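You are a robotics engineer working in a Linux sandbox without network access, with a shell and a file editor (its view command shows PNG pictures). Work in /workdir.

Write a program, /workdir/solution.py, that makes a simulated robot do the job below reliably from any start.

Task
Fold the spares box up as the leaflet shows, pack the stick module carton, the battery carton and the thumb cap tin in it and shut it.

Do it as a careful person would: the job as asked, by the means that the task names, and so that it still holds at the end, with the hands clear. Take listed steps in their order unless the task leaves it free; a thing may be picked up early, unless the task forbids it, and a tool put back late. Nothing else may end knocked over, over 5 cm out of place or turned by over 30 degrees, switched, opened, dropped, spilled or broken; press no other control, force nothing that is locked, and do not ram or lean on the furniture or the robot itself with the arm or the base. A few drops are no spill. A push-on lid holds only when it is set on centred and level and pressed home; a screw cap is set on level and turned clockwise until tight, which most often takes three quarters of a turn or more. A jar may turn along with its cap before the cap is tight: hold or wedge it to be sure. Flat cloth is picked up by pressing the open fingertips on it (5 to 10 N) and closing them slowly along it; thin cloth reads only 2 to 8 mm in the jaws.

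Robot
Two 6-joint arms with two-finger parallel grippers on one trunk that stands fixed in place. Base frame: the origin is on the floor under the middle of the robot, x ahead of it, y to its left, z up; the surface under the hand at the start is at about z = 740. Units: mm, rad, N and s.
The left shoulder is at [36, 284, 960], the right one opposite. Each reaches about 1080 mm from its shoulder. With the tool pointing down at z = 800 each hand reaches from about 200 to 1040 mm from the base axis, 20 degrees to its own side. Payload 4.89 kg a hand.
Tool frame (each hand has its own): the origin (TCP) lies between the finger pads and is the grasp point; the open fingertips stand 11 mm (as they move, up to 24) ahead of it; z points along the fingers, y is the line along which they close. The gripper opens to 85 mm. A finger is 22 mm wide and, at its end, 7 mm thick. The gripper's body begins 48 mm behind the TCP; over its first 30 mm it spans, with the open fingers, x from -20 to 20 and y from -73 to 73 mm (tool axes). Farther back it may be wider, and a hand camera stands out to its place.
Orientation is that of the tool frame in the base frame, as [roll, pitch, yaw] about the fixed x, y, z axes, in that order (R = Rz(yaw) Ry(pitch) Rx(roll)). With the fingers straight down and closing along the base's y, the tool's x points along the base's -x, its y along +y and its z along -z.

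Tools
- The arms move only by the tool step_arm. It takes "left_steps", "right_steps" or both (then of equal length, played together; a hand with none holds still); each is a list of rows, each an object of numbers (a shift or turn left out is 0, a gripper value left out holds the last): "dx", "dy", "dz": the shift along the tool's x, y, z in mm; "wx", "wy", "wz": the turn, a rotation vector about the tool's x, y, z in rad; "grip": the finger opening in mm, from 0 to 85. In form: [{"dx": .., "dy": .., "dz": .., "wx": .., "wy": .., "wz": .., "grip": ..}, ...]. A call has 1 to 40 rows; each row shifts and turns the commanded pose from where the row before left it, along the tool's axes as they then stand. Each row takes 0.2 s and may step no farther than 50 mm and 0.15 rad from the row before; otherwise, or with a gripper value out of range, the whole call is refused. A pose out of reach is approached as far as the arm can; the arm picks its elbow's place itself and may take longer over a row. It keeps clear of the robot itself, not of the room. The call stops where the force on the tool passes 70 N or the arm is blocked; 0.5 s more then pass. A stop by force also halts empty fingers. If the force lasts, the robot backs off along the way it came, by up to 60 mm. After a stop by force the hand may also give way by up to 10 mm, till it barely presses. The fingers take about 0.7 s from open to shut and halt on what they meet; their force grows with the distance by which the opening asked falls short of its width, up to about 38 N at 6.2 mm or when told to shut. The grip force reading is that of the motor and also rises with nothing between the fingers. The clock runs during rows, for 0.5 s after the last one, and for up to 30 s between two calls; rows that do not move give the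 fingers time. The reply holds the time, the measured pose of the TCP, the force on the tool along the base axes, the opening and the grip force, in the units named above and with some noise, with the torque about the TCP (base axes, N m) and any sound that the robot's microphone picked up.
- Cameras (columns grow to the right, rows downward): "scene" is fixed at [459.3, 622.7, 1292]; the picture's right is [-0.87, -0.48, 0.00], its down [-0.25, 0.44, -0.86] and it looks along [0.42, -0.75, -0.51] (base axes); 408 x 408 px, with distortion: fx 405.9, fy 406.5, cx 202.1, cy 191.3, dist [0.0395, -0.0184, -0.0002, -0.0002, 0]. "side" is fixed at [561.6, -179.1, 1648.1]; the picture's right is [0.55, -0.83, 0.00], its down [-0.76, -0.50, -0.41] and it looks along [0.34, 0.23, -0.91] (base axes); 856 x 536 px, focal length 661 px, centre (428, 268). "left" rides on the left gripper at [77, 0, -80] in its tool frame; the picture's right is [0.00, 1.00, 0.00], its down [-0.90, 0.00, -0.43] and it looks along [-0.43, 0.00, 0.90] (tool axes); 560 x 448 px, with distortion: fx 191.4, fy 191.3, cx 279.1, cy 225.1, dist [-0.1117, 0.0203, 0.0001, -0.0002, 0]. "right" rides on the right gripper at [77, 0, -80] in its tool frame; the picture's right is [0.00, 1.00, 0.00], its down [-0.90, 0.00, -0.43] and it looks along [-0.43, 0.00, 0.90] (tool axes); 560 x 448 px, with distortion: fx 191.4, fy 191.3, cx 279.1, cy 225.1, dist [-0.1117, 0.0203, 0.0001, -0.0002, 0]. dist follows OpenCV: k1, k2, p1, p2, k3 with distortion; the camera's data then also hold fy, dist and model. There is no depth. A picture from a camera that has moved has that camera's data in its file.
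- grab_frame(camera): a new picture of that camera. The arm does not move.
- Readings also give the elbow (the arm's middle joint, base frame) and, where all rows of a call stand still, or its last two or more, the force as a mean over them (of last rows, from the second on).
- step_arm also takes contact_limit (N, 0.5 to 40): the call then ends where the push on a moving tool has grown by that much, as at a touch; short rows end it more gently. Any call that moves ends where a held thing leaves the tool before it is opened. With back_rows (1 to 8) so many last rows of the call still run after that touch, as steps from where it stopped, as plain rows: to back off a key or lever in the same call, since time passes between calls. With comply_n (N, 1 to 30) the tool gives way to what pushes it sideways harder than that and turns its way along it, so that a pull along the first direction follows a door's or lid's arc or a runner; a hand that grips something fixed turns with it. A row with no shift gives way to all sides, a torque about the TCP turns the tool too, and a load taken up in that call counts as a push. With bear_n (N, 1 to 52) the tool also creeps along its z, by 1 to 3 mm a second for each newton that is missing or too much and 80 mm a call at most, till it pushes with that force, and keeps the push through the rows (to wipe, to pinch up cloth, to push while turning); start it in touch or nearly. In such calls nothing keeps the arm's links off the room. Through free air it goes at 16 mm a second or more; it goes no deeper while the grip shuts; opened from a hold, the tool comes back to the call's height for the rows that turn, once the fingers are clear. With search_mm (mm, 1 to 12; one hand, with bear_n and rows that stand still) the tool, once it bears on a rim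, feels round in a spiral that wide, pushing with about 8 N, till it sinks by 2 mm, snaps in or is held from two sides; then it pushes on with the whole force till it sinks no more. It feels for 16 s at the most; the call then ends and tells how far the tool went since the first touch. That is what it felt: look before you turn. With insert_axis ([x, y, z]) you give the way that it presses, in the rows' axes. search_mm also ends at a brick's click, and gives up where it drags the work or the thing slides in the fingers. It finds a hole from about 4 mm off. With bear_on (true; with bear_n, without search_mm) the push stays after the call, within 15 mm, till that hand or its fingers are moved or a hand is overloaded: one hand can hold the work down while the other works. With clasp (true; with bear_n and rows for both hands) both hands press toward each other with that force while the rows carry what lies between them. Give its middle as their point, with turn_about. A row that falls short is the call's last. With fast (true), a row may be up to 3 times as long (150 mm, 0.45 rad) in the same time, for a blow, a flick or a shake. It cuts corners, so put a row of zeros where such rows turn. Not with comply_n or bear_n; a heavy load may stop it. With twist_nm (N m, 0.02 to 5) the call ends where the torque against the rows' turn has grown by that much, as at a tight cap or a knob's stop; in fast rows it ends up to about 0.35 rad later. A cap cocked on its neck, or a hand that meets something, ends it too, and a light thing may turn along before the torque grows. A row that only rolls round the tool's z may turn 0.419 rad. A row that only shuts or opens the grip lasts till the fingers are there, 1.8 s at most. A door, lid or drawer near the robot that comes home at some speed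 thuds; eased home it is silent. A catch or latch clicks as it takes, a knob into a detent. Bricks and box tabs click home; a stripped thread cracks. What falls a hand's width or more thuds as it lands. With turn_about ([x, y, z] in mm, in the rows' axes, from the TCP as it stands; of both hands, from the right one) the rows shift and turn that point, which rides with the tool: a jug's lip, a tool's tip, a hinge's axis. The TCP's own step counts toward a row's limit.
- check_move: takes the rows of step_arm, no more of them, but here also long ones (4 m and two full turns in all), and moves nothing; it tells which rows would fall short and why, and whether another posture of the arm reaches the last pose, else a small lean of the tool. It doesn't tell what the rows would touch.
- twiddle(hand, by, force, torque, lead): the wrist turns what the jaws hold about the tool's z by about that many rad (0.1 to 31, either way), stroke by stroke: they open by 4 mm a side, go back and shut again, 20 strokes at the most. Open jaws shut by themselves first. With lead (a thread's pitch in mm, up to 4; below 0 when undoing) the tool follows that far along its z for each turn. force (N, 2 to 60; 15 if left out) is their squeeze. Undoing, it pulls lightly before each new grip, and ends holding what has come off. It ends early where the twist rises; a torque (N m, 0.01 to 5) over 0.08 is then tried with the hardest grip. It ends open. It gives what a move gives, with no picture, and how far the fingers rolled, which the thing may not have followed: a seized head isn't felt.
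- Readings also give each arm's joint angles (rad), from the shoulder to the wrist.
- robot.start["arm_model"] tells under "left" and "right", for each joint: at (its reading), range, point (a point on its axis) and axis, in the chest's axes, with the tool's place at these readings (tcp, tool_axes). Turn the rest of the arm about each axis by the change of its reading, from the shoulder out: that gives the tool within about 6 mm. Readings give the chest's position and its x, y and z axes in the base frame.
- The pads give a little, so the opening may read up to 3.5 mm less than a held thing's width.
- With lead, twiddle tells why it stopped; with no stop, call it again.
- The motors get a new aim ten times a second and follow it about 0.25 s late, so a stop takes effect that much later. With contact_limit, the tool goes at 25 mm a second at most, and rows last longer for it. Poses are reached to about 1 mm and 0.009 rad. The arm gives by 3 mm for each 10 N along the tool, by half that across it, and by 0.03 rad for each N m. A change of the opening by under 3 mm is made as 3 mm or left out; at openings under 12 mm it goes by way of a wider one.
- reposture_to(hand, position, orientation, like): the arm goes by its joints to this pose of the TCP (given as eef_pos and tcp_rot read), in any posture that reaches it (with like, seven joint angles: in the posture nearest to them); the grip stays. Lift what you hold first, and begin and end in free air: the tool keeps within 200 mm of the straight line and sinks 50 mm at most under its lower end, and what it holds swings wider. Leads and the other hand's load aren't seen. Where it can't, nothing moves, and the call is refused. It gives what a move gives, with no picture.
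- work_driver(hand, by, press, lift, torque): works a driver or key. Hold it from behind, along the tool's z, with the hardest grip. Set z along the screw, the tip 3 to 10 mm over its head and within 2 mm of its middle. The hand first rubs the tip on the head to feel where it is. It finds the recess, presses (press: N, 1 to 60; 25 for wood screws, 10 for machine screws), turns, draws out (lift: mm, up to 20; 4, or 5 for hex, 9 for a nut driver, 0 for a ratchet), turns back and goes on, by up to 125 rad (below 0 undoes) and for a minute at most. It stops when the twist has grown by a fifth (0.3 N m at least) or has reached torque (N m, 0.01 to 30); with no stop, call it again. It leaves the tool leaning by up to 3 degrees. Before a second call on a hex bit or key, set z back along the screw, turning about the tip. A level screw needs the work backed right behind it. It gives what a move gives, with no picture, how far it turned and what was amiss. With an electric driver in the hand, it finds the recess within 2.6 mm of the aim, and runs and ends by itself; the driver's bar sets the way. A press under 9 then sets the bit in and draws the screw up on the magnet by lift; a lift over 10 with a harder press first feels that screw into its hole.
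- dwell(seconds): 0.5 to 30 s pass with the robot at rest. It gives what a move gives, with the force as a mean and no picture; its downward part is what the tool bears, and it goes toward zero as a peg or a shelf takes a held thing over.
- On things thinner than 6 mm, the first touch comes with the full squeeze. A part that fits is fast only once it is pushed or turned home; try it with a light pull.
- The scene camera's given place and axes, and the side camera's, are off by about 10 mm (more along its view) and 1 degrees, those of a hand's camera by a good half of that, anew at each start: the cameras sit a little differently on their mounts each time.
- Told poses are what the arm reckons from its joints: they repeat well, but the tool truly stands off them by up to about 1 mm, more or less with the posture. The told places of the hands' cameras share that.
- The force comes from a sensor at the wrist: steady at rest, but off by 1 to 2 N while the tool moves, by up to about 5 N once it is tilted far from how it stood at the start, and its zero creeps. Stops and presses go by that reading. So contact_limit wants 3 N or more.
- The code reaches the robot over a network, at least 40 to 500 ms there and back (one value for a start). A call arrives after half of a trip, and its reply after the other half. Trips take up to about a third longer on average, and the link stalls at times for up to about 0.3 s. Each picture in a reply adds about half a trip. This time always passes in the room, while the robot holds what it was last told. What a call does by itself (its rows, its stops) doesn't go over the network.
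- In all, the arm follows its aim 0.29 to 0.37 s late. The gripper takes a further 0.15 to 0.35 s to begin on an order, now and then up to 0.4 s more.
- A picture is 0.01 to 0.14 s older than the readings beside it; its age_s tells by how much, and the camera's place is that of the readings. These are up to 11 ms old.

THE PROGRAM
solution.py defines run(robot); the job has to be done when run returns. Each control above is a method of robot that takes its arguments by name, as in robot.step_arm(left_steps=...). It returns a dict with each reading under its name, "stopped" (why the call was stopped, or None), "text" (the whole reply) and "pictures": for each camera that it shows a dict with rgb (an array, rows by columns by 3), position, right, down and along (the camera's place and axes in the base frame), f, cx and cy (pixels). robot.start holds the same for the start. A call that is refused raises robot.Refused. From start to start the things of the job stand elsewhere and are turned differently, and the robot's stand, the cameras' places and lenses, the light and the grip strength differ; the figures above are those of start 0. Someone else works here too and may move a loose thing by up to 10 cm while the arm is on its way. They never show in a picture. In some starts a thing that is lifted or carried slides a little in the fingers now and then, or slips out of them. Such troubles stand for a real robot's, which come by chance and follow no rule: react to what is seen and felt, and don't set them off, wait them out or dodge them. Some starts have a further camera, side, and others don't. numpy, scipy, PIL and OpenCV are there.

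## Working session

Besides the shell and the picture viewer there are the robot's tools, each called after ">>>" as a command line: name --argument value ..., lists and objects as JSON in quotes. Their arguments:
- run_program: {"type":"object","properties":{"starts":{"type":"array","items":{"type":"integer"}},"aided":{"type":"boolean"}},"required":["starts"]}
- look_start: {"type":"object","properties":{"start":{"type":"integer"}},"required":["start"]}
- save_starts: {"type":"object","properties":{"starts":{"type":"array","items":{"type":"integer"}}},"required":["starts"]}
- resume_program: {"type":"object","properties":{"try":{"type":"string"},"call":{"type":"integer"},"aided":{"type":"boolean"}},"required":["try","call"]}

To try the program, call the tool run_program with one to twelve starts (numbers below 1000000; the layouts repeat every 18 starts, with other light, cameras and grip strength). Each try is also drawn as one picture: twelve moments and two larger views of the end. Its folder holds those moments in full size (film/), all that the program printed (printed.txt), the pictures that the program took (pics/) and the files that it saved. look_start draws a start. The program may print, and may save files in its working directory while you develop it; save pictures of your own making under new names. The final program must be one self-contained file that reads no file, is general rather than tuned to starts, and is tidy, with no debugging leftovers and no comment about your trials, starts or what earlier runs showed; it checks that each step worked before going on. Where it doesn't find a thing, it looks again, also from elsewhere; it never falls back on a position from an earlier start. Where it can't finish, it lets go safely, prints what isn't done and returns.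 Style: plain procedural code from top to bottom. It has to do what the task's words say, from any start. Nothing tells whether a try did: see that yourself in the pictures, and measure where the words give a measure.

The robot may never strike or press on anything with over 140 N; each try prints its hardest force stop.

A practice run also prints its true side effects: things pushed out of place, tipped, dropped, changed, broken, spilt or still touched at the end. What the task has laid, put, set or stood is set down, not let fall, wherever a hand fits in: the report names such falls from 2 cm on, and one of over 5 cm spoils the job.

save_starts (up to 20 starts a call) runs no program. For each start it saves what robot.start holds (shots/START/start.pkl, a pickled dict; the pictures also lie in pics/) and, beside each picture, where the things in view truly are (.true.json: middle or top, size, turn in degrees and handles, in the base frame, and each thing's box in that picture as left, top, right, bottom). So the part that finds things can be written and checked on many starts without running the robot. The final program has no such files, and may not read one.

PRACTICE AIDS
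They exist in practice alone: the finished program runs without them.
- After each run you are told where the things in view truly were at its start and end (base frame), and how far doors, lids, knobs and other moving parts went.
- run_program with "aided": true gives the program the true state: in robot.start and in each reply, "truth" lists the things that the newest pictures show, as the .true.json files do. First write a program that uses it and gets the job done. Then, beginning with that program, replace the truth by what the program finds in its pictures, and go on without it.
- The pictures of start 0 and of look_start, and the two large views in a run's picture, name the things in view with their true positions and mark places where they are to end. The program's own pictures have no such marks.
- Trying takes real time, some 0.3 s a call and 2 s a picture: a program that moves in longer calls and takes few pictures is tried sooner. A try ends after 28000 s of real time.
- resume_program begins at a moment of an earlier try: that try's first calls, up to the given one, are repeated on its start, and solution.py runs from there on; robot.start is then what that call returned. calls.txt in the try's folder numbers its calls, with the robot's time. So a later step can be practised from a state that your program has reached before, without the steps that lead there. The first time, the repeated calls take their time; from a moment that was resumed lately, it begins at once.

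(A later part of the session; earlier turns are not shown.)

```bash
cd /workdir && cat src/d_fold.py; ls *.png | head -50
```

```text
# ---------------------------------------------------------------- folding

def look_from(s, u, *unsure):
    """Takes a hand over its own side of the box and measures the box around u."""
    go(s, [raised(s, 110)] + [aim((u + 55, 75 * s, 125), DOWN)] * 3)
    measure_box(s, *unsure)


def descend(s, waypoint):
    """Goes gently to a waypoint close to the box, where nothing should be touched yet."""
    for _ in range(2):
        if go(s, [waypoint], contact_limit=9) == "done" or np.linalg.norm(measured(s)[0] - waypoint[0]) < 3:
            return
        go(s, [shifted(s, (0, 0, 10))])
    raise RuntimeError(f"something is in the way of the {HAND[s]} hand")


def box_is_at(place, within=5):
    return np.abs(place[:2] - S.box[:2]).max() < within and abs(wrap(place[2] - S.box[2])) < 2


def drag_blank(place):
    """Slides the flat blank to a place under two fingertips."""
    for _ in range(7):
        if box_is_at(place):
            return
        spot = {s: np.array([20.0, 108 * s, 0]) for s in BOTH}
        move({s: [raised(s, 60), aim(spot[s] + (0, 0, 60), DOWN, 0), aim(spot[s] + (0, 0, 5), DOWN, 0)]
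              for s in BOTH})
        move({s: [aim(spot[s] + (-1, 0, -3), DOWN, 0)] for s in BOTH}, speed=25)
        paths = {}
        for s in BOTH:
            gap = np.r_[place[:2], S.table] + rot("z", place[2]) @ spot[s] - to_base(spot[s])
            gap *= 1.08 + 2.5 / max(np.linalg.norm(gap), 2.5)
            paths[s] = [(S.aim[s][0] + gap, rot("z", wrap(place[2] - S.box[2])) @ S.aim[s][1], 0)]
        move(paths, speed=30, turn=0.25)
        S.box = np.array(place, float)
        move({s: [raised(s, 50)] + [aim((55, 130 * s, 125), DOWN, 0)] * 3 for s in BOTH})
        measure_box(-1)
    raise RuntimeError("the blank could not be slid to the table's edge")


def hold_and_look(s, u, v, look_u):
    """Pins a flat panel to the table with the closed fingers, and looks at the box with the other hand."""
    axes, edge = rot("x", -15 * s) @ sideways(s), fingertip(x=11)
    go(s, [raised(s, 95), aim((u, v, 75), axes, 0, edge), aim((u, v, 56), axes, 0, edge)])
    descend(s, aim((u, v, 7), axes, 0, edge))
    bear_down(s, 35)
    look_from(-s, look_u)
    if np.linalg.norm(where(s, edge)[:2] - (u, v)) > 14:
        raise RuntimeError("the box has been moved")


def let_go_of_panel(holder):
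    step_aside(-holder)
    lift_off(holder)
    step_aside(holder)


def on_flap(flap, out, z, width, lean, up=0):
    """The waypoint with the outer finger's pad at a distance out from a flap's hinge."""
    place = np.r_[flap.hinge + flap.outward * out, z]
    return aim(place, leaning(flap.outward, lean) @ flap.axes, width, fingertip(width, pad=flap.pad, up=up))


def lift_flap(s, flap):
    """Feels for the edge of a flat flap and levers it up to 45 degrees.

    Returns the felt offset of the hinge and the felt height of the table.
    """
    def at(out, z):
        return on_flap(flap, out, z, 85, 3)

    length, pad = flap.length, fingertip(85, pad=flap.pad)
    go(s, [raised(s, 80), at(length + 6, 50)])
    for _ in range(5):
        go(s, [at(length + 6, 12)] + [at(length + 6, 3)] * 3, settle=True)
        zero = force(s)
        push(s, (0, 0, -1), 4, zero, 4, 10)
        z = where(s, pad)[2]
        go(s, [at(length + 6, z - 1.2)])
        felt = push(s, np.r_[-flap.outward, 0], 13, zero, 9, 17)
        if felt < 9:
            go(s, [shifted(s, (0, 0, 8))])
            continue
        edge = (where(s, pad)[:2] - flap.hinge) @ flap.outward
        aimed = (to_box(S.aim[s][0] + S.aim[s][1] @ pad)[:2] - flap.hinge) @ flap.outward
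        offset, z = edge + 1.6 - length, z - 0.4
        radius = aimed - offset
        go(s, [at(offset + radius * cos(a), z + radius * sin(a))
               for a in (3, 6, 10, 14, 18, 23, 28, 33, 39, 45, 45)], speed=25)
        if np.linalg.norm(force(s) - zero) > 5:
            go(s, [at(offset + (length + 4) * cos(45), z + (length + 4) * sin(45)),
                   at(offset + length + 6, z + 25)], speed=60)
            return offset, z
        go(s, [at(length + 6, z + length * sin(45))])
    return 0, 0


def flap_edge(angle, radius):
    """Where a flap's outer face lies at this angle and radius: out from the hinge, and height."""
    return radius * ray(angle) + CARD / 2 * (ray(angle - 90) + (0, 1))


def stand_flap(s, flap, angle, width, lean):
    """Pushes a flap from its present angle to upright with the pad, and returns the felt offsets."""
    offsets = np.array(lift_flap(s, flap) if angle < 14 else (0, 0))

    def at(place):
        return on_flap(flap, *(offsets + place), width, lean, 9)

    start = max(12, flap_edge(angle - 8, flap.length)[1])
    clear = flap.length + 10
    over = [raised(s, 80), at((clear, 60))] if angle >= 14 else []
    go(s, over + [at((clear, start + 4))] * 2 + [at((clear - 2, start))], speed=60)
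    go(s, [at(flap_edge(a, flap.length) - (lead, 0))
           for a, lead in ((16, 1), (24, 2.5), (32, 3), (40, 3), (50, 2), (62, 1), (75, 0), (87, 0))
           if a > angle - 10], speed=40)
    return offsets


def overfold(s, flap, angle, top):
    """Folds a flap far past upright, so that it springs back to about upright."""
    offsets = stand_flap(s, flap, angle, 30, 15)

    def at(place):
        return on_flap(flap, *(offsets + place), 30, 15, 9)

    def face(a):
        return at(flap_edge(a, flap.length - 9))

    go(s, [at(flap_edge(90, flap.length))] + [face(a) for a in np.linspace(105, top, 5)], speed=40)
    call("dwell", seconds=4)
    go(s, [face(top - 20), face(top - 45), face(top - 70),
           at((18, flap.length - 5)), at((18, flap.length + 25))], speed=80)


def crease_pair(name, u, hinge, length, least):
    """Overfolds the left and the right one of a pair of flaps, each held down by the other hand."""
    for s in BOTH:
        if S.fold[name, s] >= least:
            continue
        flap = SimpleNamespace(hinge=np.array([u, s * hinge]), outward=np.array([0.0, s]),
                               length=length, axes=DOWN, pad=s)
        ears = [swings((ear, s), first=-45) for ear in ("front ear", "back ear") if name == "side"]
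        hold_and_look(-s, u * 0.93 + 5, -s * (hinge - 26.5), u * 0.8)
        for top in (143, 144, 146):
            overfold(s, flap, S.fold[name, s], top)
            look_from(s, u * 0.8, swings((name, s)), *ears)
            if S.fold[name, s] >= least:
                break
        else:
            raise RuntimeError(f"the {HAND[s]} {name} does not stand")
        let_go_of_panel(-s)


def fold_sides():
    get_ready()
    crease_pair("side", 0, SIDE_HINGE, SIDE_WIDTH, 76)


def fold_wings():
    get_ready()
    crease_pair("wing", 172, WING_HINGE, WING_WIDTH, 82)


def fold_ear(s, end):
    """Swings an ear in and squeezes it toward its side wall; it springs back to square."""
    def at(beyond, inside, z=14, width=42):
        place = (end * (EAR_HINGE + beyond), s * (SIDE_HINGE - inside), z)
        return aim(place, DOWN, width, fingertip(width, pad=-s))

    go(s, [raised(s, 95), at(34, -34, 70), at(34, -34)])
    go(s, [at(34, 5), at(28, 20), at(16, 28), at(-5, 29), at(-30, 28)], speed=50)
    go(s, [at(-36, 27, width=32), at(-39, 25.75, width=27)], speed=25)
    call("dwell", seconds=4)
    go(s, [at(-39, 33)] * 3, speed=30)
    go(s, [at(-25, 32), at(0, 32), at(18, 30), at(18, 30, 70)], speed=60)


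def fold_ears():
    """Folds in the four ears, while the hand across the box holds the floor down."""
    get_ready()
    for s in BOTH:
        hold_and_look(-s, 5, -s * 55, 0)
        for ear, end in ((("front ear", s), -1), (("back ear", s), 1)):
            for _ in range(3):
                if S.fold[ear] < 78:
                    fold_ear(s, end)
                    S.fold[ear] = 88
                    look_from(s, 0, swings(ear, first=-45))
            if S.fold[ear] < 78:
                raise RuntimeError(f"the {HAND[s]} {ear[0]} does not stay in")
        let_go_of_panel(-s)


def brace(s):
    """Pins the floor with one finger while the other holds the side wall upright."""
    axes, pad = backwards(20), fingertip(76, x=11, pad=-s)
    go(s, [raised(s, 110), aim((30, 140 * s, 110), sideways(s), 76), aim((25, 103 * s, 75), axes, 76, pad)])
    go(s, [aim((25, 103 * s, 8), axes, 76, pad), aim((25, s * (SIDE_HINGE + CARD / 2), 8), axes, 76, pad)],
       speed=60)
    bear_down(s, 50)


def front_ray(angle):
    return ray(180 - angle)


def on_front(wall, radius, gap=0):
    """The place (u, z) on the front wall's outer face at this fold angle."""
    return (FRONT_HINGE, CARD / 2) + front_ray(wall) * radius + front_ray(wall - 90) * (CARD / 2 + gap)


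def on_inner(wall, roll, radius, gap=0):
    """The place (u, z) on the inner wall's outer face, with the wall top's and its own fold adding up to roll."""
    corner = on_front(wall, FRONT_HEIGHT, -CARD / 2) + front_ray(wall + min(roll / 2, 64)) * TOP_WIDTH
    return corner + front_ray(wall + roll) * radius + front_ray(wall + roll - 90) * (CARD / 2 + gap)


def roll_front(s):
    """Raises the overhanging front panel from below and rolls it over the ears into the tray."""
    def at(place, lean, x, up=0):
        axes = rot("x", -s * np.interp(lean, [0, 30], [18, 0])) @ rot("y", -lean) @ DOWN
        return aim((place[0], 22 * s, place[1]), axes, 0, (x, 7 * s, reach(0) - up))

    def rolling(wall, roll, lean, radius):
        slant = max(180 - wall - roll - lean, 0)
        gap = min(22 * cos(slant), INNER_HEIGHT - radius) * sin(slant) / cos(slant)
        return at(on_inner(wall, roll, radius, gap), lean, 11)

    go(s, [raised(s, 110, 0), aim((-120, 150 * s, 90), DOWN, 0), at((-172, 70), 35, -11, 14)]
       + [at((-168, 0), 35, -11, 14)] * 3, settle=True)
    go(s, [at(on_front(a, r, -CARD / 2), 35, -11, 14)
           for a, r in ((0, 92), (5, 90), (15, 89), (30, 88), (45, 87), (60, 86))]
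       + [at(on_front(78, 78, -CARD / 2), 38, -11), rolling(84, 16, 45, 21), rolling(89, 26, 50, 28),
          rolling(90, 45, 52, 33)], speed=50)
    zero = force(s)
    for stage in (((62, 42, 33), (80, 28, 33)), ((95, 14, 33), (110, 4, 32)), ((125, 0, 31), (140, -2, 30)),
                  ((155, -4, 29), (170, -5, 27)), ((180, -5, 26),), ((188, -5, 25),)):
        go(s, [rolling(90, *pose) for pose in stage for _ in range(2)], speed=25)
        if np.linalg.norm(force(s) - zero) > (25 if stage[0][0] < 180 else 14):
            break
    call("dwell", seconds=5)
    go(s, [shifted(s, (14, 0, 0))], speed=30)
    lift_off(s, 60)


def pinch_front(s):
    """Stands the rolled front wall up between the fingers and closes it, with the tabs over their slots."""
    def at(place, lean, width, back=0):
        axes = rot("y", -lean) @ sideways(s)
        return aim(np.array([place[0], 45 * s, place[1]]) - back * axes[:, 2], axes, width, fingertip(width, pad=-s))

    start = on_front(42, 32, 3)
    go(s, [raised(s, 110, 37), aim((-130, 90 * s, 110), sideways(s), 37), at(start, 66, 37, 55), at(start, 66, 37, 25)])
    go(s, [at(start, 66, 37)] + [at(on_front(wall, radius), lean, 37) for wall, radius, lean in (
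        (52, 34, 56), (70, 34, 38), (88, 32, 20), (90, 26, 10), (90, 18, 3), (90, 10, 0))], speed=30)
    for width, radius in ((31, 9), (25, 9), (19, 11), (13, 13)):
        go(s, [at(on_front(90, radius), 0, width)] * 3, speed=40)
    go(s, [aim((-58.4, 45 * s, 15), sideways(s), 0, fingertip(9))] * 5)
    return 7 < opening(s) < 11.5


def slide_box(s, place):
    """Slides the box, which this hand pinches, to a place."""
    position, axes = S.aim[s]
    arm, path = to_box(position), []
    change = np.r_[place[:2] - S.box[:2], wrap(place[2] - S.box[2])]
    for part in np.linspace(0, 1, 2 + int(abs(change[2]) / 15))[1:]:
        x, y, yaw = S.box + part * change
        path.append((np.r_[x, y, S.table] + rot("z", yaw) @ arm, rot("z", part * change[2]) @ axes, None))
    go(s, path + path[-1:] * 2, speed=60, turn=0.4)
    S.box = S.box + change


def press_tabs_home(s):
    """Presses the wall top until the tabs click in; the other hand draws the wall down with it and lets go."""
    axes, edge = rot("x", -15 * s) @ sideways(s), fingertip(x=11)
    go(s, [raised(s, 110, 0), aim((-57, 52 * s, 85), axes, 0, edge), aim((-57, 52 * s, 52), axes, 0, edge)])
    bear_down(s, 46)
    go(-s, [shifted(-s, (0, 0, -9))] * 4, speed=15)
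    wait(-s, 5, 30)
    call("dwell", seconds=2)
    lift_off(-s, 60)
    lift_off(s, 30)
    step_aside(-s, 110)
    step_aside(s, 110)


def lock_front():
    """Rolls the front wall over the ears and clicks its tabs into the floor."""
    if S.fold["front", 0] > 82:
        return
    get_ready()
    hold_and_look(1, 5, 55, 0)
    brace(-1)
    lift_off(1)
    step_aside(1)
    if S.fold["top", 0] + S.fold["inner", 0] < 60:
        roll_front(1)
    pinched = pinch_front(1)
    if not pinched:
        wait(1, 5, 66)
        go(1, [shifted(1, (-25, 0, 10)), shifted(1, (-45, 0, 70))], speed=60)
        step_aside(1, 110)
    lift_off(-1, 60)
    go(-1, [aim((20, -160, 85), sideways(-1))])
    if pinched:
        slide_box(1, S.work + (52, 0, 0))
        press_tabs_home(-1)
        S.fold.update({**LOCKED, ("side", 1): 90, ("side", -1): 90})
    look_from(-1, 0, [LOCKED] + UNLOCKED)
    if S.fold["front", 0] < 82:
        raise RuntimeError("the front wall's tabs are not locked")


def grip_side(s, lean=0):
    """Pinches the top of a side wall, with the wrist leaning toward the front."""
    place, axes = np.array([-15, s * (SIDE_HINGE + 29 * cos(S.fold["side", s])), 29]), rot("y", -lean) @ DOWN
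    go(s, [raised(s, 110, 24), aim(place + (0, 0, 55), axes, 24), aim(place + (0, 0, 28), axes, 24)])
    descend(s, aim(place, axes, 24))
    wait(s, 4, 0)
    if opening(s) < 0.8:
        raise RuntimeError("the side wall is not between the fingers")


def free_side(s):
    wait(s, 3, 24)
    go(s, [raised(s, 110)])


def carry_box(s, place):
    """Slides the tray to a place by a side wall."""
    for _ in range(4):
        grip_side(s)
        slide_box(s, place)
        free_side(s)
        look_at_tray(s)
        if box_is_at(place, 8):
            return
    raise RuntimeError("the box could not be slid to its place")


def look_at_tray(s):
    go(s, [raised(s, 110)] + [aim((20, 60 * s, 135), DOWN)] * 3)
    measure_box(s)


def get_ready():
    """Brings the box to the place of work and clears the space around it."""
    step_aside(1, 120, 175)
    look_at_tray(-1)
    standing = [s for s in (-1, 1) if S.fold["side", s] > 70]
    if not standing:
        drag_blank(S.work)
    elif not box_is_at(S.work, 8):
        step_aside(-standing[0], 120, 175)
        carry_box(standing[0], S.work)
    make_room()


def look_at_lid(s):
    """Measures the box and its raised lid from high above."""
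    go(s, [raised(s, 110), aim((0, 130 * s, 265), DOWN, None, LENS)]
       + [aim((45, 110 * s, 265), rot("y", -12) @ DOWN, None, LENS)] * 3)
    measure_box(s, swings(("back", 0), ("lid", 0), last=66), swings(("flap", 0), last=60))


def on_lid(back, lid, radius, above=CARD / 2):
    """The place (u, z) on the lid's outer face at these fold angles."""
    return (BACK_HINGE, CARD / 2) + BACK_HEIGHT * ray(back) + radius * ray(back + lid) + above * ray(back + lid - 90)


def raise_back():
    """Creases the lid flap, pinches it and swings the lid and the back wall up by it.

    The flap is folded no farther than square: its spring is what holds the lid shut.
    """
    flap = SimpleNamespace(hinge=np.array([TUCK_HINGE, 30]), outward=np.array([1.0, 0]),
                           length=TUCK_LENGTH, axes=sideways(1), pad=1)

    def at(angle, width, back_off=0, ahead=0):
        lean = 0.85 * angle
        place = on_lid(angle, 0, LID_LENGTH + 0.15 * min(angle, 10), 0) + (18 + back_off) * ray(lean + 90)
        axes = rot("y", -lean) @ rot("x", -min(angle / 2, 10)) @ sideways(1)
        return aim((place[0] + ahead, 30, place[1]), axes, width, fingertip(width))

    if S.fold["back", 0] > 22:
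        return
    get_ready()
    hold_and_look(-1, 135, -50, 140)
    stand_flap(1, flap, S.fold["flap", 0], 60, 3)
    go(1, [at(0, 40, ahead=-15), at(0, 20, ahead=-6), at(0, 12, ahead=-2)], speed=25)
    go(1, [at(0, 0)] * 4)
    if opening(1) < 0.8:
        raise RuntimeError("the lid flap is not between the fingers")
    lift_off(-1)
    step_aside(-1)
    grip_side(-1, 30)
    go(1, [at(a, 0) for a in (10, 25, 40, 55, 70, 82, 92, 101)], speed=60)
    call("dwell", seconds=4)
    go(1, [at(a, 0) for a in (88, 76, 66)], speed=80)
    wait(1, 2, 45)
    go(1, [at(66, 45, 50)])
    S.fold.update({("back", 0): 45, ("lid", 0): 10, ("flap", 0): 49})
    step_aside(1, 210)
    free_side(-1)
    look_at_lid(-1)
    if S.fold["back", 0] < 22:
        raise RuntimeError("the back wall is not raised")


def shut_lid():
    """Swings the lid down with the left hand while the right one steers its flap in."""
    lean, width = 34, 66
    axes, pad = rot("y", lean) @ sideways(1), fingertip(width, pad=-1)

    def behind(place):
        return aim((place[0], 0, place[1]), axes, width, pad - (0, 7, 0))

    def astride(ajar):
        """One finger is on the lid, the other one behind the back wall."""
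        ahead = width * cos(lean) - 3.5
        return aim((BACK_HINGE - ahead, 0, BACK_HEIGHT + CARD + ahead * sin(ajar) / cos(ajar)), axes, width, pad)

    def in_front(u, z, tilt=0, x=-11):
        return aim((u, 0, z), rot("y", -tilt) @ DOWN, 0, fingertip(x=x))

    # The right hand holds the box by the outer edge of the wall top.
    hold = [in_front(-64, RIM + 3.6, 30, -4)] + [in_front(-61.8, RIM - 5.4, 30, -4)] * 3
    go(-1, [raised(-1, 110, 0), in_front(-90, 85, 30, -4), hold[0]])
    zero = force(-1)
    go(-1, hold, speed=25)
    if (force(-1) - zero)[2] < 3:
        raise RuntimeError("the front wall is not under the fingers")

    # The left hand swings the back wall upright and the lid over, wings first.
    back, lid = S.fold["back", 0], min(S.fold["lid", 0], 44)
    start = on_lid(back, lid, 96, 16)
    go(1, [raised(1, 210), behind((start[0] + 25, 190)), behind(start + (15, 35)), behind(start)])
    go(1, [behind(on_lid(a, max(lid, 5), 99)) for a in (48, 62, 75, 88) if a > back], speed=60)
    go(1, [behind(on_lid(89, a, r)) for a, r in ((12, 96), (25, 88), (35, 80), (46, 72), (56, 64)) if a > lid]
       + [astride(28), astride(24)], speed=40)
    call("dwell", seconds=3)

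    # The right hand pushes the flap's edge in behind the wall and guides it down.
    go(-1, [in_front(-63, RIM + 5.6, 30), in_front(-72, RIM + 4.6, 22), in_front(-80, RIM + 2.6)], speed=40)
    go(-1, [in_front(u, RIM + 2.6) for u in (-70, -64, -57, -46.5, -46.5)], speed=15)
    zero = force(1)
    go(1, [astride(ajar) for ajar in (18, 12, 6, 6)], speed=15)
    for u in (-43.5, -40.5):
        if (force(1) - zero)[2] > 10:
            go(-1, [in_front(u, RIM + 2.6)] * 3, speed=15)
            go(1, [astride(6)] * 2, speed=15)
    if (force(1) - zero)[2] <= 10:
        go(-1, [in_front(-62, RIM + 4.6), in_front(-95, 70, 15)], speed=40)
        go(1, [shifted(1, (6, 0, 5)), shifted(1, (10, 0, 45))], speed=40)
        go(1, [aim((-20, 0, RIM + 30), sideways(1), 0)] * 3)
        go(1, [aim((-20, 0, RIM + 0.5), sideways(1), 0)] * 2, speed=20)
        call("dwell", seconds=4)
        go(1, [shifted(1, (0, 0, 15))], speed=20)
        S.fold.update(SHUT)
    else:
        go(1, [astride(25)], speed=20)
        go(-1, [in_front(-80, RIM + 2.6), in_front(-72, RIM + 4.6, 22)] + hold, speed=40)
        go(1, [behind(on_lid(*pose)) for pose in ((89, 56, 64), (85, 46, 80), (45, 40, 99))], speed=60)
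        S.fold.update({("back", 0): 50, ("lid", 0): 42})
        lift_off(-1, 30)
    go(1, [shifted(1, (50, 0, 40)), aim((190, 0, 170), sideways(1), 0)])


def is_shut():
    return S.fold["back", 0] > 80 and abs(S.fold["back", 0] + S.fold["lid", 0] - 180) < 5


def turn_and_shut():
    """Turns the box side-on to the robot, so that the arms work from its front and back, and shuts it."""
    if is_shut():
        return
    place = S.work + (77, -10, 90)
    step_aside(1, 210, 280)
    go(1, [(np.r_[place[:2] + (30, 280), S.table + 210], DOWN, 0)])
    look_at_tray(-1)
    if not box_is_at(place, 15):
        carry_box(-1, place)
    shut_lid()
    go(-1, [raised(-1, 110)] + [aim((-170, 0, 150), rot("y", -25) @ DOWN, None, LENS)] * 3)
    measure_box(-1, *LID_SWINGS)
    if not is_shut():
        raise RuntimeError("the lid does not stay shut")

ls: cannot access '*.png': No such file or directory
```

```bash
cd /workdir && ls; find . -iname '*leaf*' | head; cat src/dev_r.py src/dev_log.py src/dev_truth.py mk mkd R L6 ed.py
```

```text
L
L2
L3
L4
L5
L6
R
__pycache__
arms.py
base.py
dev.py
dump.py
dump2.py
e1.py
e2.py
e3.py
ed.py
kin.py
mk
mkd
mont.py
p1.py
p2.py
p3.py
p4.py
p4_ok.py
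pics
r.py
runs
sc.py
sc2.py
shots
sol_v1.py
sol_v2.py
solution.py
src
src_bak5
src_bak6
src_bak7
src_bak8
start0
t.py
tf.py
ti.py
ti2.py
ti3.py
tin.py
tin2.py
tin3.py
v
vt.py
./v/leaf.png

def restore(robot,path):
    vars(S).update(pickle.load(open(path,'rb'))); S.robot=robot; S.now=robot.start; note(robot.start); D.n=0
    S.aim={s:measured(s) for s in BOTH}
_go=go; D.arc=False
def peek(tag):
    note(_call('grab_frame',camera='side' if 'side' in S.robot.start['pictures'] else 'scene')); state(tag)
def go(s,path,**k):
    if D.arc and k.get('speed')==15:
        for w in path: r=_go(s,[w]*2,**k); peek('.')
        return r
    r=_go(s,path,**k)
    if D.arc: peek('-')
    return r
def run(robot):
    restore(robot,'/workdir/runs/063_start34/S_0409.pkl'); S.box=np.array([713.0,108.6,91.4]); D.arc=True
    shut_lid()

# ---- dev: vision logging on top of dev_truth helpers
_take_view=take_view
def take_view(s):
    pic=call('grab_frame',camera=HAND[s])['pictures'][HAND[s]]; record(s,pic,'v'); return view_from(s,pic)
_see_box=see_box
def see_box(view,unsure):
    t=time.process_time(); ok=_see_box(view,unsure); o=f"[{D.n}] see{view.hand} ok={ok} c={clarity(view,S.box,S.fold):.2f} {time.process_time()-t:.1f}s box={S.box.round(1).tolist()}"
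    o+=' '+' '.join(f"{SH[n]}={S.fold[k]:.0f}" for n,k in KEY.items() if any(k in c[0] for c in unsure))
    if D.T:
        tf=true_fold(); e=S.box-true_box()
        if np.abs(e).max()>1.5: o+=f" ERR {e.round(1).tolist()}"
        o+=''.join(f" !{SH[n]} {S.fold[k]:.0f}/{tf[k]:.0f}" for n,k in KEY.items() if k in tf and abs(tf[k]-S.fold[k])>6)
    log(o.replace(', ',',')); return ok
_see_items=see_items
def see_items(s,names):
    seen=_see_items(s,names); o=f"[{D.n}] items{s}"
    for n in names:
        o+=f" {n[:4]}="+(str(np.r_[item_place(n)[:2],wrap(S.item[n][2]-S.box[2],180)].round().astype(int).tolist()) if n in seen else '-')
        if n in seen and n in D.seen:
            e=S.item[n]-(D.T[n]['centre'][:2]+[D.T[n]['yaw']]); e[2]=0 if ITEMS[n].round else wrap(e[2],180)
            if np.abs(e).max()>4: o+=f" ERR{e.round().tolist()}"
    log(o.replace(', ',',')); return seen
_calibrate=calibrate
def calibrate(views,box):
    ok=_calibrate(views,box); log(f"[{D.n}] calib {ok} table={S.table:.1f} box={S.box.round(1)} err={(S.box-true_box()).round(1) if D.T else ''} c={[round(float(clarity(v,S.box,S.fold)),2) for v in views]} m={[S.mount[s].round(1).tolist() for s in BOTH]}"); return ok
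_carry_out=carry_out
def carry_out(name):
    ok=_carry_out(name); log(f"[{D.n}] == {name} {ok} t={S.now['t']:.0f}"+(f" edges {S.front},{S.left}" if 'blank' in name and ok else '')); pickle.dump({k:v for k,v in vars(S).items() if k not in('robot','now')},open(f'S_{D.n:04d}.pkl','wb')); return ok
_print=print
def print(*a): _print(*a); log(f'[{D.n}] PRINT',*a)
traced('roll_front','pinch_front','press_tabs_home','shut_lid','grip_side','set_down','let_go')
_run=run
def run(robot):
    note(robot.start); _run(robot)
_descend=descend
def descend(s,w):
    n=D.n; z=force(s)
    try: _descend(s,w)
    finally:
        if D.n>n+1 or S.now['stopped']: state(f'descend stop {S.now["stopped"]} from F{z.round()}')
# ---- dev: logging + truth
import pickle, time
np.set_printoptions(suppress=True)
LOG=open('log.txt','w')
def log(*a): LOG.write(' '.join(map(str,a))+'\n'); LOG.flush()
D=SimpleNamespace(T={},seen=[],n=0,recs=[])
KEY={'left side':('side',1),'right side':('side',-1),'left front ear':('front ear',1),'right front ear':('front ear',-1),'left back ear':('back ear',1),'right back ear':('back ear',-1),'front wall':('front',0),'wall top':('top',0),'inner wall':('inner',0),'back wall':('back',0),'lid':('lid',0),'left lid wing':('wing',1),'right lid wing':('wing',-1),'lid flap':('flap',0)}
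SH={'left side':'Ls','right side':'Rs','left front ear':'Lfe','right front ear':'Rfe','left back ear':'Lbe','right back ear':'Rbe','front wall':'fw','wall top':'wt','inner wall':'iw','back wall':'bw','lid':'lid','left lid wing':'Lw','right lid wing':'Rw','lid flap':'tk'}
PIV={'spares box':(0,0),'front wall':(-61.7,0),'back wall':(61.8,0),'left side':(0,86.4),'right side':(0,-86.4)}
def note(r):
    if 'truth' not in r: return
    for t in r['truth']: D.T[t['name'].replace('spares box ','')]=t
    D.seen=[t['name'].replace('spares box ','') for t in r['truth']]
def true_box():
    b=D.T['spares box']; A=[];Q=[]
    for n,p in PIV.items():
        if n in D.seen: A.append(p); Q.append(D.T[n].get('pivot',D.T[n]['centre'])[:2])
    if not A: A=[(0,0)]; Q=[b['centre'][:2]]
    A=np.array(A,float);Q=np.array(Q,float); a=A-A.mean(0); q=Q-Q.mean(0); y0=b['yaw']+90
    y=np.degrees(np.arctan2((a[:,0]*q[:,1]-a[:,1]*q[:,0]).sum(),(a*q).sum())) if len(A)>2 else y0
    y=y0+float(np.clip(wrap(y-y0),-.5,.5))
    return np.r_[Q.mean(0)-rot('z',y)[:2,:2]@A.mean(0),wrap(y)]
def true_fold(): return {KEY[n]:D.T[n]['now'] for n in KEY if n in D.seen}
def state(tag=''):
    o=f"[{D.n}] {tag} t={S.now['t']:.0f}"
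    if D.T:
        o+=f" box={true_box().round(1).tolist()}/{D.T['spares box']['tilt']} "+' '.join(f"{SH[n]}={D.T[n]['now']:.0f}" for n in SH if n in D.seen and abs(D.T[n]['now'])>0.6)
    if hasattr(S,'box'):
        for s in BOTH: o+=f" |{HAND[s][0]} {where(s,np.zeros(3)).round().astype(int).tolist()} F{force(s).round().astype(int).tolist()} w{opening(s):.1f}"
    log(o.replace(', ',','))
_call=call
def call(name,**kw):
    r=_call(name,**kw); D.n+=1; note(r)
    if name=='check_move' or name=='grab_frame': return r
    if r['stopped'] and 'as much as was asked' in r['stopped']: return r
    for l in r['text'].split('\n'):
        if not l.startswith(('t:','left_','right_','chest','left joints allow','right joints allow','stops so far')): log(f'   [{D.n}] >',l[:170])
    return r
def balls(p,R,w):
    e=reach(w); k=64+9*w/85; Q=[]
    for y in (-1,1):
        Q+=[(x,y*(w/2+3),e-z,5) for x in (-7,7) for z in (4,14,24,34)]
        Q+=[(0,y*(w/2+14),e-46,14),(0,y*((w/2+14+k-14)/2),(e-46-58)/2,15),(0,y*(k-13),-60,15),(0,y*(k-25),-78,18),(0,y*22,-62,21)]
    Q+=[(0,0,z,r) for z,r in ((-88,38),(-110,45),(-135,45),(-165,43),(-195,43),(-225,47),(-255,47),(-275,45))]
    Q+=[(82,0,-90,24),(60,0,-108,14)]
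    Q=np.array(Q,float); return p+Q[:,:3]@R.T,Q[:,3]
_plan=plan_rows
def plan_rows(paths,speed,turn):
    rows,heading=_plan(paths,speed,turn); at={s:[S.aim[s][0].copy(),S.aim[s][1].copy(),opening(s)] for s in BOTH}; m=1e9
    for i in range(len(heading)):
        for s in paths:
            r=rows[s][i]; at[s][0]=at[s][0]+at[s][1]@[r['dx'],r['dy'],r['dz']]; at[s][1]=at[s][1]@Rotation.from_rotvec([r['wx'],r['wy'],r['wz']]).as_matrix(); at[s][2]=r.get('grip',at[s][2])
        (P,a),(Q,b)=balls(*at[1]),balls(*at[-1]); m=min(m,(np.linalg.norm(P[:,None]-Q[None],axis=2)-a[:,None]-b[None]).min())
    if m<6: log(f'   [{D.n+1}] ! hand gap',round(m,1))
    return rows,heading
def record(s,pic,tag):
    rec=dict(n=D.n,s=s,tag=tag,pic={k:v for k,v in pic.items()},tool={k:measured(k) for k in BOTH},width={k:opening(k) for k in BOTH},
        prior=(S.box.copy(),dict(S.fold)),mount=dict(S.mount),table=S.table)
    if D.T: rec.update(box=true_box(),fold=true_fold(),allfold={KEY[n]:D.T[n]['now'] for n in KEY if n in D.T},T={k:D.T[k] for k in D.T if 'carton' in k or 'tin' in k})
    pickle.dump(rec,open(f'look_{D.n:04d}.pkl','wb'))
def traced(*names):
    for n in names:
        def mk(f,n):
            def w(*a,**k):
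                r=f(*a,**k); state(n+str([x for x in a if isinstance(x,(int,str))])+('' if r is None else '->'+str(r)[:40].replace('\n',' '))); return r
            return w
        if n in globals(): globals()[n]=mk(globals()[n],n)
D.split=False
_move=move
def move(paths,*a,**k):
    if not D.split or k.get('bear_n'): return _move(paths,*a,**k)
    n=max(len(p) for p in paths.values())
    for i in range(n):
        if i and all(np.allclose(p[min(i,len(p)-1)][0],p[min(i-1,len(p)-1)][0]) for p in paths.values()): continue
        r=_move({s:[p[min(i,len(p)-1)]]*3 for s,p in paths.items()},*a,**k); state('.')
        if r!='done': return r
    return r
#!/bin/bash
cd /workdir/src; out=""; for f in "$@"; do out="$out $f.py"; done; cat $out > ../solution.py; python3 -m py_compile ../solution.py
#!/bin/bash
cd /workdir; ./mk a_head b_move c_vision c_items d_fold e_pack f_run dev_truth dev_log "$@"
#!/bin/bash
# summary of runs with this prefix
for d in /workdir/runs/$1_*; do echo "--- $(basename $d)"; grep -E "PRINT|gap|ok=False|descend|stopped|== |set_down.*False|pinch_front.*False" $d/log.txt | grep -v -E "== .* True|left the tool; the" | sed 's/box=\[[^]]*\]//' | cut -c1-${2:-150} | head -${3:-14}; grep "== shut" $d/log.txt; done
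#!/bin/bash
sed -E 's/(Ls|Rs|[LR][fb]e|fw|wt|iw)=[0-9]+ //g; s/ t=[0-9]+ box=/ /; s/ w0.0//g' $(ls -d /workdir/runs/* | tail -1)/log.txt | cut -c1-${1:-150}
def edit(p,*pairs):
    p='/workdir/src/'+p+'.py'; t=open(p).read()
    for a,b in pairs:
        if isinstance(a,tuple):
            i=t.index(a[0]); j=t.index(a[1],i) if a[1] else len(t); t=t[:i]+b+t[j:]
        else:
            assert a in t,(p,a); t=t.replace(a,b)
    open(p,'w').write(t)
```

```bash
cd /workdir && cat src/c_vision.py
```

```text
# ---------------------------------------------------------------- seeing the box

def die_cut():
    """The hinged panels, parents first: parent, crease and cut edges, as they lie in the flat blank."""
    def both_ways(*half):
        return [(u, -v) for u, v in half[::-1]] + list(half)

    def across(u, half_width):
        return both_ways((u, half_width))

    def two_edges(*edge):
        return [edge, [(u, -v) for u, v in edge]]

    top, inner = FRONT_HINGE - FRONT_HEIGHT, FRONT_HINGE - FRONT_HEIGHT - TOP_WIDTH
    lid, rim = BACK_HINGE + BACK_HEIGHT, SIDE_HINGE + SIDE_WIDTH
    panels = {
        ("front", 0): (FLOOR, across(FRONT_HINGE, 86), two_edges((-66, 87), (top, 87))),
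        ("top", 0): (("front", 0), across(top, 86), two_edges((top, 87), (inner, 87))),
        ("inner", 0): (("top", 0), across(inner, 82), [both_ways((-153, 82.5), (inner, 82.5))]),
        ("back", 0): (FLOOR, across(BACK_HINGE, 86), two_edges((66, 87), (lid, 87))),
        ("lid", 0): (("back", 0), across(lid, 81), two_edges((210, WING_HINGE), (TUCK_HINGE, WING_HINGE))),
        ("flap", 0): (("lid", 0), across(TUCK_HINGE, 76), [both_ways((252, 66), (TUCK_HINGE, 77.5))]),
    }
    for s in BOTH:
        for name, parent, crease, edge in (
                ("side", FLOOR, [(-EAR_HINGE, SIDE_HINGE), (EAR_HINGE, SIDE_HINGE)],
                 [(-EAR_HINGE, rim), (EAR_HINGE, rim)]),
                ("front ear", ("side", s), [(-EAR_HINGE, 89), (-EAR_HINGE, 127.5)],
                 [(-EAR_HINGE, 127.5), (-94, 127.5), (-114.5, 118), (-114.5, 89), (-EAR_HINGE, 89)]),
                ("back ear", ("side", s), [(EAR_HINGE, 89), (EAR_HINGE, 127.5)],
                 [(EAR_HINGE, 127.5), (90, 127.5), (108, 118), (108, 89), (EAR_HINGE, 89)]),
                ("wing", ("lid", 0), [(110, WING_HINGE), (210, WING_HINGE)],
                 [(110, WING_HINGE), (112, 88), (124, 103), (148, 116), (197, 116), (210, WING_HINGE)])):
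            panels[name, s] = parent, np.multiply(crease, (1, s)), [np.multiply(edge, (1, s))]
    return panels


def model_of(panels):
    """Hinges and outlines of the panels, and marks to look for along their creases, edges and slots."""
    model = SimpleNamespace(keys=[FLOOR] + list(panels), parent=[0], pivot=[None], axis=[None], outline=[None])
    marks = []

    def mark(index, kind, start, end, middle):
        start, end = np.array(start, float), np.array(end, float)
        length = np.linalg.norm(end - start)
        along = (end - start) / length
        outward = np.array([along[1], -along[0]])
        outward *= np.sign(outward @ (start - middle))
        count = int(length / 8.5)
        for i in range(count):
            marks.append(np.r_[index, kind, start + (end - start) * (i + 0.5) / count, 0, along, 0, outward, 0])
        return outward

    for s in BOTH:
        mark(0, SLOT, (-55, 30 * s), (-55, 65 * s), (0, 0))
    for index, (parent, crease, edges) in enumerate(panels.values(), 1):
        outline = cv2.convexHull(np.vstack([crease] + edges).astype(np.float32))[:, 0].astype(float)
        inward = mark(index, CREASE, *crease, outline.mean(0))
        for edge in edges:
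            for start, end in zip(edge[:-1], edge[1:]):
                mark(index, CUT, start, end, outline.mean(0))
        model.parent.append(model.keys.index(parent))
        model.pivot.append(np.r_[crease[0], 0])
        model.axis.append(np.array([-inward[1], inward[0], 0]))
        model.outline.append(outline)
    marks = np.array(marks)
    model.panel, model.kind = marks[:, 0].astype(int), marks[:, 1].astype(int)
    model.point, model.along, model.outward = marks[:, 2:5], marks[:, 5:8], marks[:, 8:11]
    return model


FLOOR = ("floor", 0)
SLOT, CREASE, CUT = range(3)
LINE, STEP, FLUTES = range(3)
MODEL = model_of(die_cut())


def panel_poses(fold):
    axes, origins = [np.eye(3)], [np.array([0, 0, CARD / 2])]
    turns = Rotation.from_rotvec([np.radians(fold[key]) * axis
                                  for key, axis in zip(MODEL.keys[1:], MODEL.axis[1:])]).as_matrix()
    for parent, pivot, turn in zip(MODEL.parent[1:], MODEL.pivot[1:], turns):
        origins.append(origins[parent] + axes[parent] @ (pivot - turn @ pivot))
        axes.append(axes[parent] @ turn)
    return np.array(axes), np.array(origins)


def posed(poses, panel, vectors, points=False):
    """Vectors or points of the flat blank as they stand in the folded box."""
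    return np.einsum("nij,nj->ni", poses[0][panel], vectors) + (poses[1][panel] if points else 0)


def camera(view, mount=None):
    """The place and the axes of a view's camera, with the error of its mount taken out."""
    mount = S.mount[view.hand] if mount is None else mount
    turn = Rotation.from_rotvec(np.radians(mount[3:])).as_matrix()
    return view.place + view.axes @ mount[:3], view.axes @ turn


def project(view, points, mount=None):
    """The pixels of points of the base frame."""
    place, axes = camera(view, mount)
    x, y, z = np.moveaxis((points - place) @ axes, -1, 0)
    z = np.maximum(z, np.hypot(x, y) / 2.4 + 1e-6)
    x, y = x / z, y / z
    k1, k2, p1, p2, k3 = view.dist
    r2 = x * x + y * y
    scale = 1 + r2 * (k1 + r2 * (k2 + r2 * k3))
    return np.stack([x * scale + 2 * p1 * x * y + p2 * (r2 + 2 * x * x),
                     y * scale + 2 * p2 * x * y + p1 * (r2 + 2 * y * y)], -1) * view.focal + view.centre


def sample(image, pixels):
    """The image's values at whole pixels, and zero outside it."""
    x, y = np.moveaxis(np.rint(pixels).astype(int), -1, 0)
    inside = (x >= 0) & (x < image.shape[1]) & (y >= 0) & (y < image.shape[0])
    return image[y * inside, x * inside] * inside


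def view_from(s, picture):
    light = np.log(picture["rgb"].astype(np.float32) + 8)
    return SimpleNamespace(
        hand=s, light=light, place=np.array(picture["position"], float),
        axes=np.array([picture[axis] for axis in ("right", "down", "along")], float).T,
        focal=np.array([picture["f"], picture.get("fy", picture["f"])]),
        centre=np.array([picture["cx"], picture["cy"]]), dist=picture.get("dist", np.zeros(5)))


def take_view(s):
    return view_from(s, call("grab_frame", camera=HAND[s])["pictures"][HAND[s]])


def with_cues(view):
    """Adds how much each pixel looks like a dark line, a step or a fluted edge, in twelve directions."""
    bright, pale = view.light[..., :2].mean(2), view.light[..., 2] - view.light[..., 0]
    smooth = cv2.GaussianBlur(np.dstack([bright, pale]), (0, 0), 1.2)
    warm = smooth[..., 1] < np.percentile(smooth[..., 1], 85) - 0.25
    black = (smooth[..., 0] < np.median(smooth[..., 0][warm]) - 0.95) & ~warm
    hands = cv2.dilate(cv2.morphologyEx(black.astype(np.uint8), cv2.MORPH_OPEN, np.ones((5, 5))), np.ones((9, 9)))
    view.clear = hands == 0
    view.clear[:3], view.clear[-3:], view.clear[:, :3], view.clear[:, -3:] = False, False, False, False
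    slope = [cv2.Sobel(cv2.GaussianBlur(bright, (0, 0), 0.7), -1, dx, 1 - dx, ksize=1) / 2 for dx in (1, 0)]
    y, x = np.mgrid[-10:11, -10:11]
    view.cues = np.zeros((3, 12) + bright.shape, np.uint8)
    for i in range(12):
        across, along = x * cos(15 * i) + y * sin(15 * i), y * cos(15 * i) - x * sin(15 * i)

        def bell(width):
            weights = np.exp(-across ** 2 / (2 * width ** 2) - along ** 2 / 32)
            return weights / weights.sum()

        line = cv2.filter2D(bright, -1, bell(3.2) - bell(1.2))
        edge = across * bell(1.1) / np.abs(across * bell(1.1)).sum() * 2
        step = np.hypot(cv2.filter2D(pale, -1, edge) / 0.05, cv2.filter2D(bright, -1, edge) / 0.12)
        ripple = slope[1] * cos(15 * i) - slope[0] * sin(15 * i)
        flutes = cv2.filter2D(np.abs(ripple), -1, bell(1.0)) - np.abs(cv2.filter2D(ripple, -1, bell(1.0)))
        for cue, strength in ((LINE, np.maximum(line, 0) / 0.014), (STEP, step), (FLUTES, flutes / 0.03)):
            view.cues[cue, i] = np.rint(255 * strength ** 2 / (1 + strength ** 2)) * view.clear
    return view


def visible_marks(view, box, fold, every=1):
    """The marks that this view can show: their panels, places and directions, and the cue of each."""
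    poses, panel = panel_poses(fold), MODEL.panel
    eye = (camera(view)[0] - np.r_[box[:2], S.table]) @ rot("z", box[2])
    middle = posed(poses, panel, MODEL.point, True)
    sight = (eye - middle) / np.linalg.norm(eye - middle, axis=1)[:, None]
    face, other = poses[0][panel, :, 2], poses[0][np.array(MODEL.parent)[panel], :, 2]
    facing, bend = np.sign((face * sight).sum(1)), (face * other).sum(1)
    valley = (facing > 0) & ((other * sight).sum(1) > 0)
    end_on = (posed(poses, panel, MODEL.outward) * sight).sum(1) > 0.62

    cue = np.where(MODEL.kind == CUT, STEP, LINE)
    offset = face * facing[:, None] * CARD / 2
    fluted = (MODEL.kind == CUT) & end_on & (np.abs(MODEL.along[:, 0]) > 0.7)
    cue[fluted], offset[fluted] = FLUTES, 0
    corner = (MODEL.kind == CREASE) & (bend < cos(25))
    cue[corner] = STEP
    offset[corner] = ((face + other) * (np.where(valley, 1, -1) / (1.2 + bend))[:, None] * CARD / 2)[corner]

    points, shown = middle + offset, np.arange(len(panel)) % every == 0
    for index, outline in enumerate(MODEL.outline[1:], 1):
        start, end = (points - poses[1][index]) @ poses[0][index], (eye - poses[1][index]) @ poses[0][index]
        part = start[:, 2] / (start[:, 2] - end[2] + 1e-9)
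        hit = (start + part[:, None] * (end - start))[:, None, :2] - outline
        sides = np.roll(outline, -1, 0) - outline
        inside = (sides[:, 0] * hit[..., 1] - sides[:, 1] * hit[..., 0] > -np.hypot(*sides.T)).all(1)
        own = (panel == index) | (MODEL.kind == CREASE) & (np.array(MODEL.parent)[panel] == index)
        shown &= own | ~(inside & (part > 0.004) & (part < 1))
    flat = MODEL.point + np.einsum("nji,nj->ni", poses[0][panel], offset)
    return SimpleNamespace(shown=shown, panel=panel[shown], point=flat[shown], along=MODEL.along[shown], cue=cue[shown])


def mark_pixels(view, marks, box, fold, mount=None, shift=np.zeros(3)):
    """Where the marks fall in the picture, and the directions across them there."""
    poses, axes = panel_poses(fold), rot("z", box[2])
    points = posed(poses, marks.panel, marks.point, True) @ axes.T + np.r_[box[:2], S.table] + shift
    pixels = project(view, points, mount)
    along = project(view, points + posed(poses, marks.panel, marks.along) @ axes.T, mount) - pixels
    return pixels, along[..., ::-1] * (1, -1) / (np.linalg.norm(along, axis=-1, keepdims=True) + 1e-9)


def cue_at(cues, marks, pixels, across):
    """How well each mark shows at these pixels."""
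    turn = np.rint(np.degrees(np.arctan2(across[..., 1], across[..., 0])) / 15).astype(int) % 12
    rows, columns = cues.shape[2:]
    x, y = np.clip(pixels[..., 0], 0, columns - 2), np.clip(pixels[..., 1], 0, rows - 2)
    return sum(cues[marks.cue, turn, y.astype(int) + j, x.astype(int) + i]
               * np.abs(1 - i - x % 1) * np.abs(1 - j - y % 1) for i in (0, 1) for j in (0, 1)) / 255


def evidence(view, box, fold, counted=None):
    """How well the counted marks, or all of them, show in the picture: one figure for each mark."""
    marks = visible_marks(view, box, fold)
    pixels, across = mark_pixels(view, marks, box, fold)
    strength = cue_at(view.cues, marks, pixels + np.array([-1, 0, 1])[:, None, None] * across, across).max(0)
    return strength[sample(view.clear, pixels) & (counted is None or counted[marks.shown])] - 0.4


def clarity(view, box, fold):
    shown = evidence(view, box, fold)
    return shown.sum() / max(len(shown), 100)


def search_pose(view, box, fold, distance, angle, step):
    """The box poses around a given one whose marks show best: one for each turn tried, the best first."""
    grid = np.arange(-distance, distance + 0.1, step)
    shifts = np.stack(np.meshgrid(grid, grid, 0), -1).reshape(-1, 1, 3)
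    marks, found = visible_marks(view, box, fold, every=1 + step // 4), []
    cues = ndimage.maximum_filter(view.cues, (1, 1, step - 1, step - 1))
    by_chance = cues.mean() / 255
    for turn in np.arange(-angle, angle + 0.1, step / 2):
        pixels, across = mark_pixels(view, marks, box + (0, 0, turn), fold, shift=shifts)
        score = (cue_at(cues, marks, pixels, across) - by_chance * sample(view.clear, pixels)).sum(1)
        found.append((score.max(), box + np.r_[shifts[score.argmax(), 0, :2], turn]))
    return [pose for _, pose in sorted(found, key=lambda pair: -pair[0])]


def find_pose(view, box, fold, distance=0, angle=0):
    """The pose that shows best: close to a given one or, with a distance and an angle, that far around it."""
    rough = search_pose(view, box, fold, distance, angle, 7)[:4] if distance else [box]
    poses = [refine(view, search_pose(view, pose, fold, 10, 3, 2)[0], fold)[0] for pose in rough]
    return max(poses, key=lambda pose: clarity(view, pose, fold))


def swings(*keys, first=0, last=111):
    """All the ways in which these creases may stand."""
    return [dict(zip(keys, angles)) for angles in itertools.product(range(first, last, 3), repeat=len(keys))]


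def pair_swings(*names):
    return [swings((name, s), first=-45 * ("ear" in name)) for name in names for s in BOTH]


LID_SWINGS = [swings(("back", 0), ("lid", 0), last=99), swings(("flap", 0), last=99)]


def best_fold(view, box, fold, choices):
    """The fold angles with that one of the choices whose panels show best; in doubt, one near the given angles."""
    moving = np.array([key in choices[0] for key in MODEL.keys])
    for index, parent in enumerate(MODEL.parent):
        moving[index] |= moving[parent]
    counted = np.where(MODEL.kind == CREASE, moving[MODEL.parent][MODEL.panel], moving[MODEL.panel])

    def merit(choice):
        change = max(abs(choice[key] - fold[key]) for key in choice)
        return evidence(view, box, {**fold, **choice}, counted).sum() - 1.5 * min(change / 25, 1)

    return {**fold, **max(choices, key=merit)}


def match(view, box, fold, radius):
    """Finds each visible mark in the picture, within so many pixels across it."""
    marks = visible_marks(view, box, fold)
    pixels, marks.across = mark_pixels(view, marks, box, fold)
    offsets = np.arange(-radius, radius + 0.1, 0.25)
    strength = cue_at(view.cues, marks, pixels + offsets[:, None, None] * marks.across, marks.across)
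    strength = strength / (1.05 - strength)
    peak = (strength * np.exp(-(offsets[:, None] / radius) ** 2 / 3)).argmax(0)
    height = strength[peak, np.arange(len(peak))]
    weights = np.maximum(strength - 0.6 * height, 0) * (np.abs(offsets[:, None] - offsets[peak]) < 2.1) + 1e-9
    marks.target = pixels + (offsets @ weights / weights.sum(0))[:, None] * marks.across
    marks.weight = np.sqrt(height / (1 + height)) * (height > 0.3) * (peak > 0) * (peak < len(offsets) - 1)
    return marks


def fit(views, matches, box, fold, fold_play=0, mounts=False):
    """The box pose that lays the marks on their matches; fold angles and camera mounts may give as well."""
    keys = MODEL.keys[1:] if fold_play else []

    def unpack(values):
        angles = {key: fold[key] + change for key, change in zip(keys, values[3:])}
        return values[:3], {**fold, **angles}, dict(zip(BOTH, values[-12:].reshape(2, 6))) if mounts else S.mount

    def misfit(values):
        pose, angles, mount = unpack(values)
        errors = np.concatenate([
            ((mark_pixels(view, marks, pose, angles, mount[view.hand])[0] - marks.target) * marks.across).sum(1)
            * marks.weight for view, marks in zip(views, matches)])
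        return np.r_[np.sign(errors) * np.sqrt(np.log1p((errors / 0.7) ** 2)), (values - start) / play]

    start = np.r_[box, np.zeros(len(keys) + 12 * mounts)]
    play = np.r_[30, 30, 10, [fold_play if abs(fold[key]) > 4 else 0.2 for key in keys],
                 [2, 2, 2, 0.25, 0.25, 0.25] * 2 * mounts]
    first = start + np.r_[np.zeros(len(start) - 12), S.mount[1], S.mount[-1]] if mounts else start
    return unpack(least_squares(misfit, first, x_scale=np.minimum(play, 1), max_nfev=12).x)


def refine(view, box, fold, fold_play=0):
    angles = fold
    for radius in (5, 3, 2):
        box, angles, _ = fit([view], [match(view, box, angles, radius)], box, fold, fold_play)
    return box, angles


def calibrate(views, box):
    """Finds the cameras' mounts and the flat blank's pose from several views; tells whether all of them agree."""
    boxes = [find_pose(view, box, S.fold, 21, 3.5) for view in views]
    S.box = np.median(boxes, 0)
    for radius in (6, 5, 3, 2, 2):
        matches = [match(view, pose, S.fold, radius) for view, pose in zip(views, boxes)]
        S.box, _, S.mount = fit(views, matches, S.box, S.fold, mounts=True)
        boxes = [S.box] * len(views)
    return min(clarity(view, S.box, S.fold) for view in views) > 0.18


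def see_box(view, unsure):
    """Updates the box's pose and fold angles from a view, and tells whether the box shows in it.

    Each member of unsure lists the ways in which some of the panels may stand.
    """
    best = 0.2, None, None
    for distance, angle in ((0, 0), (112, 28)):
        box, fold = find_pose(view, S.box, S.fold, distance, angle), S.fold
        for choices in unsure:
            fold = best_fold(view, box, fold, choices)
        box, fold = refine(view, box, fold, 3)
        best = max(best, (clarity(view, box, fold), box, fold), key=lambda found: found[0])
        if best[0] > 0.28:
            break
    if best[1] is not None:
        S.box, S.fold = best[1:]
    return best[1] is not None


def measure_box(s, *unsure):
    if not see_box(with_cues(take_view(s)), unsure):
        raise RuntimeError("the box is not to be seen as it was expected")
```

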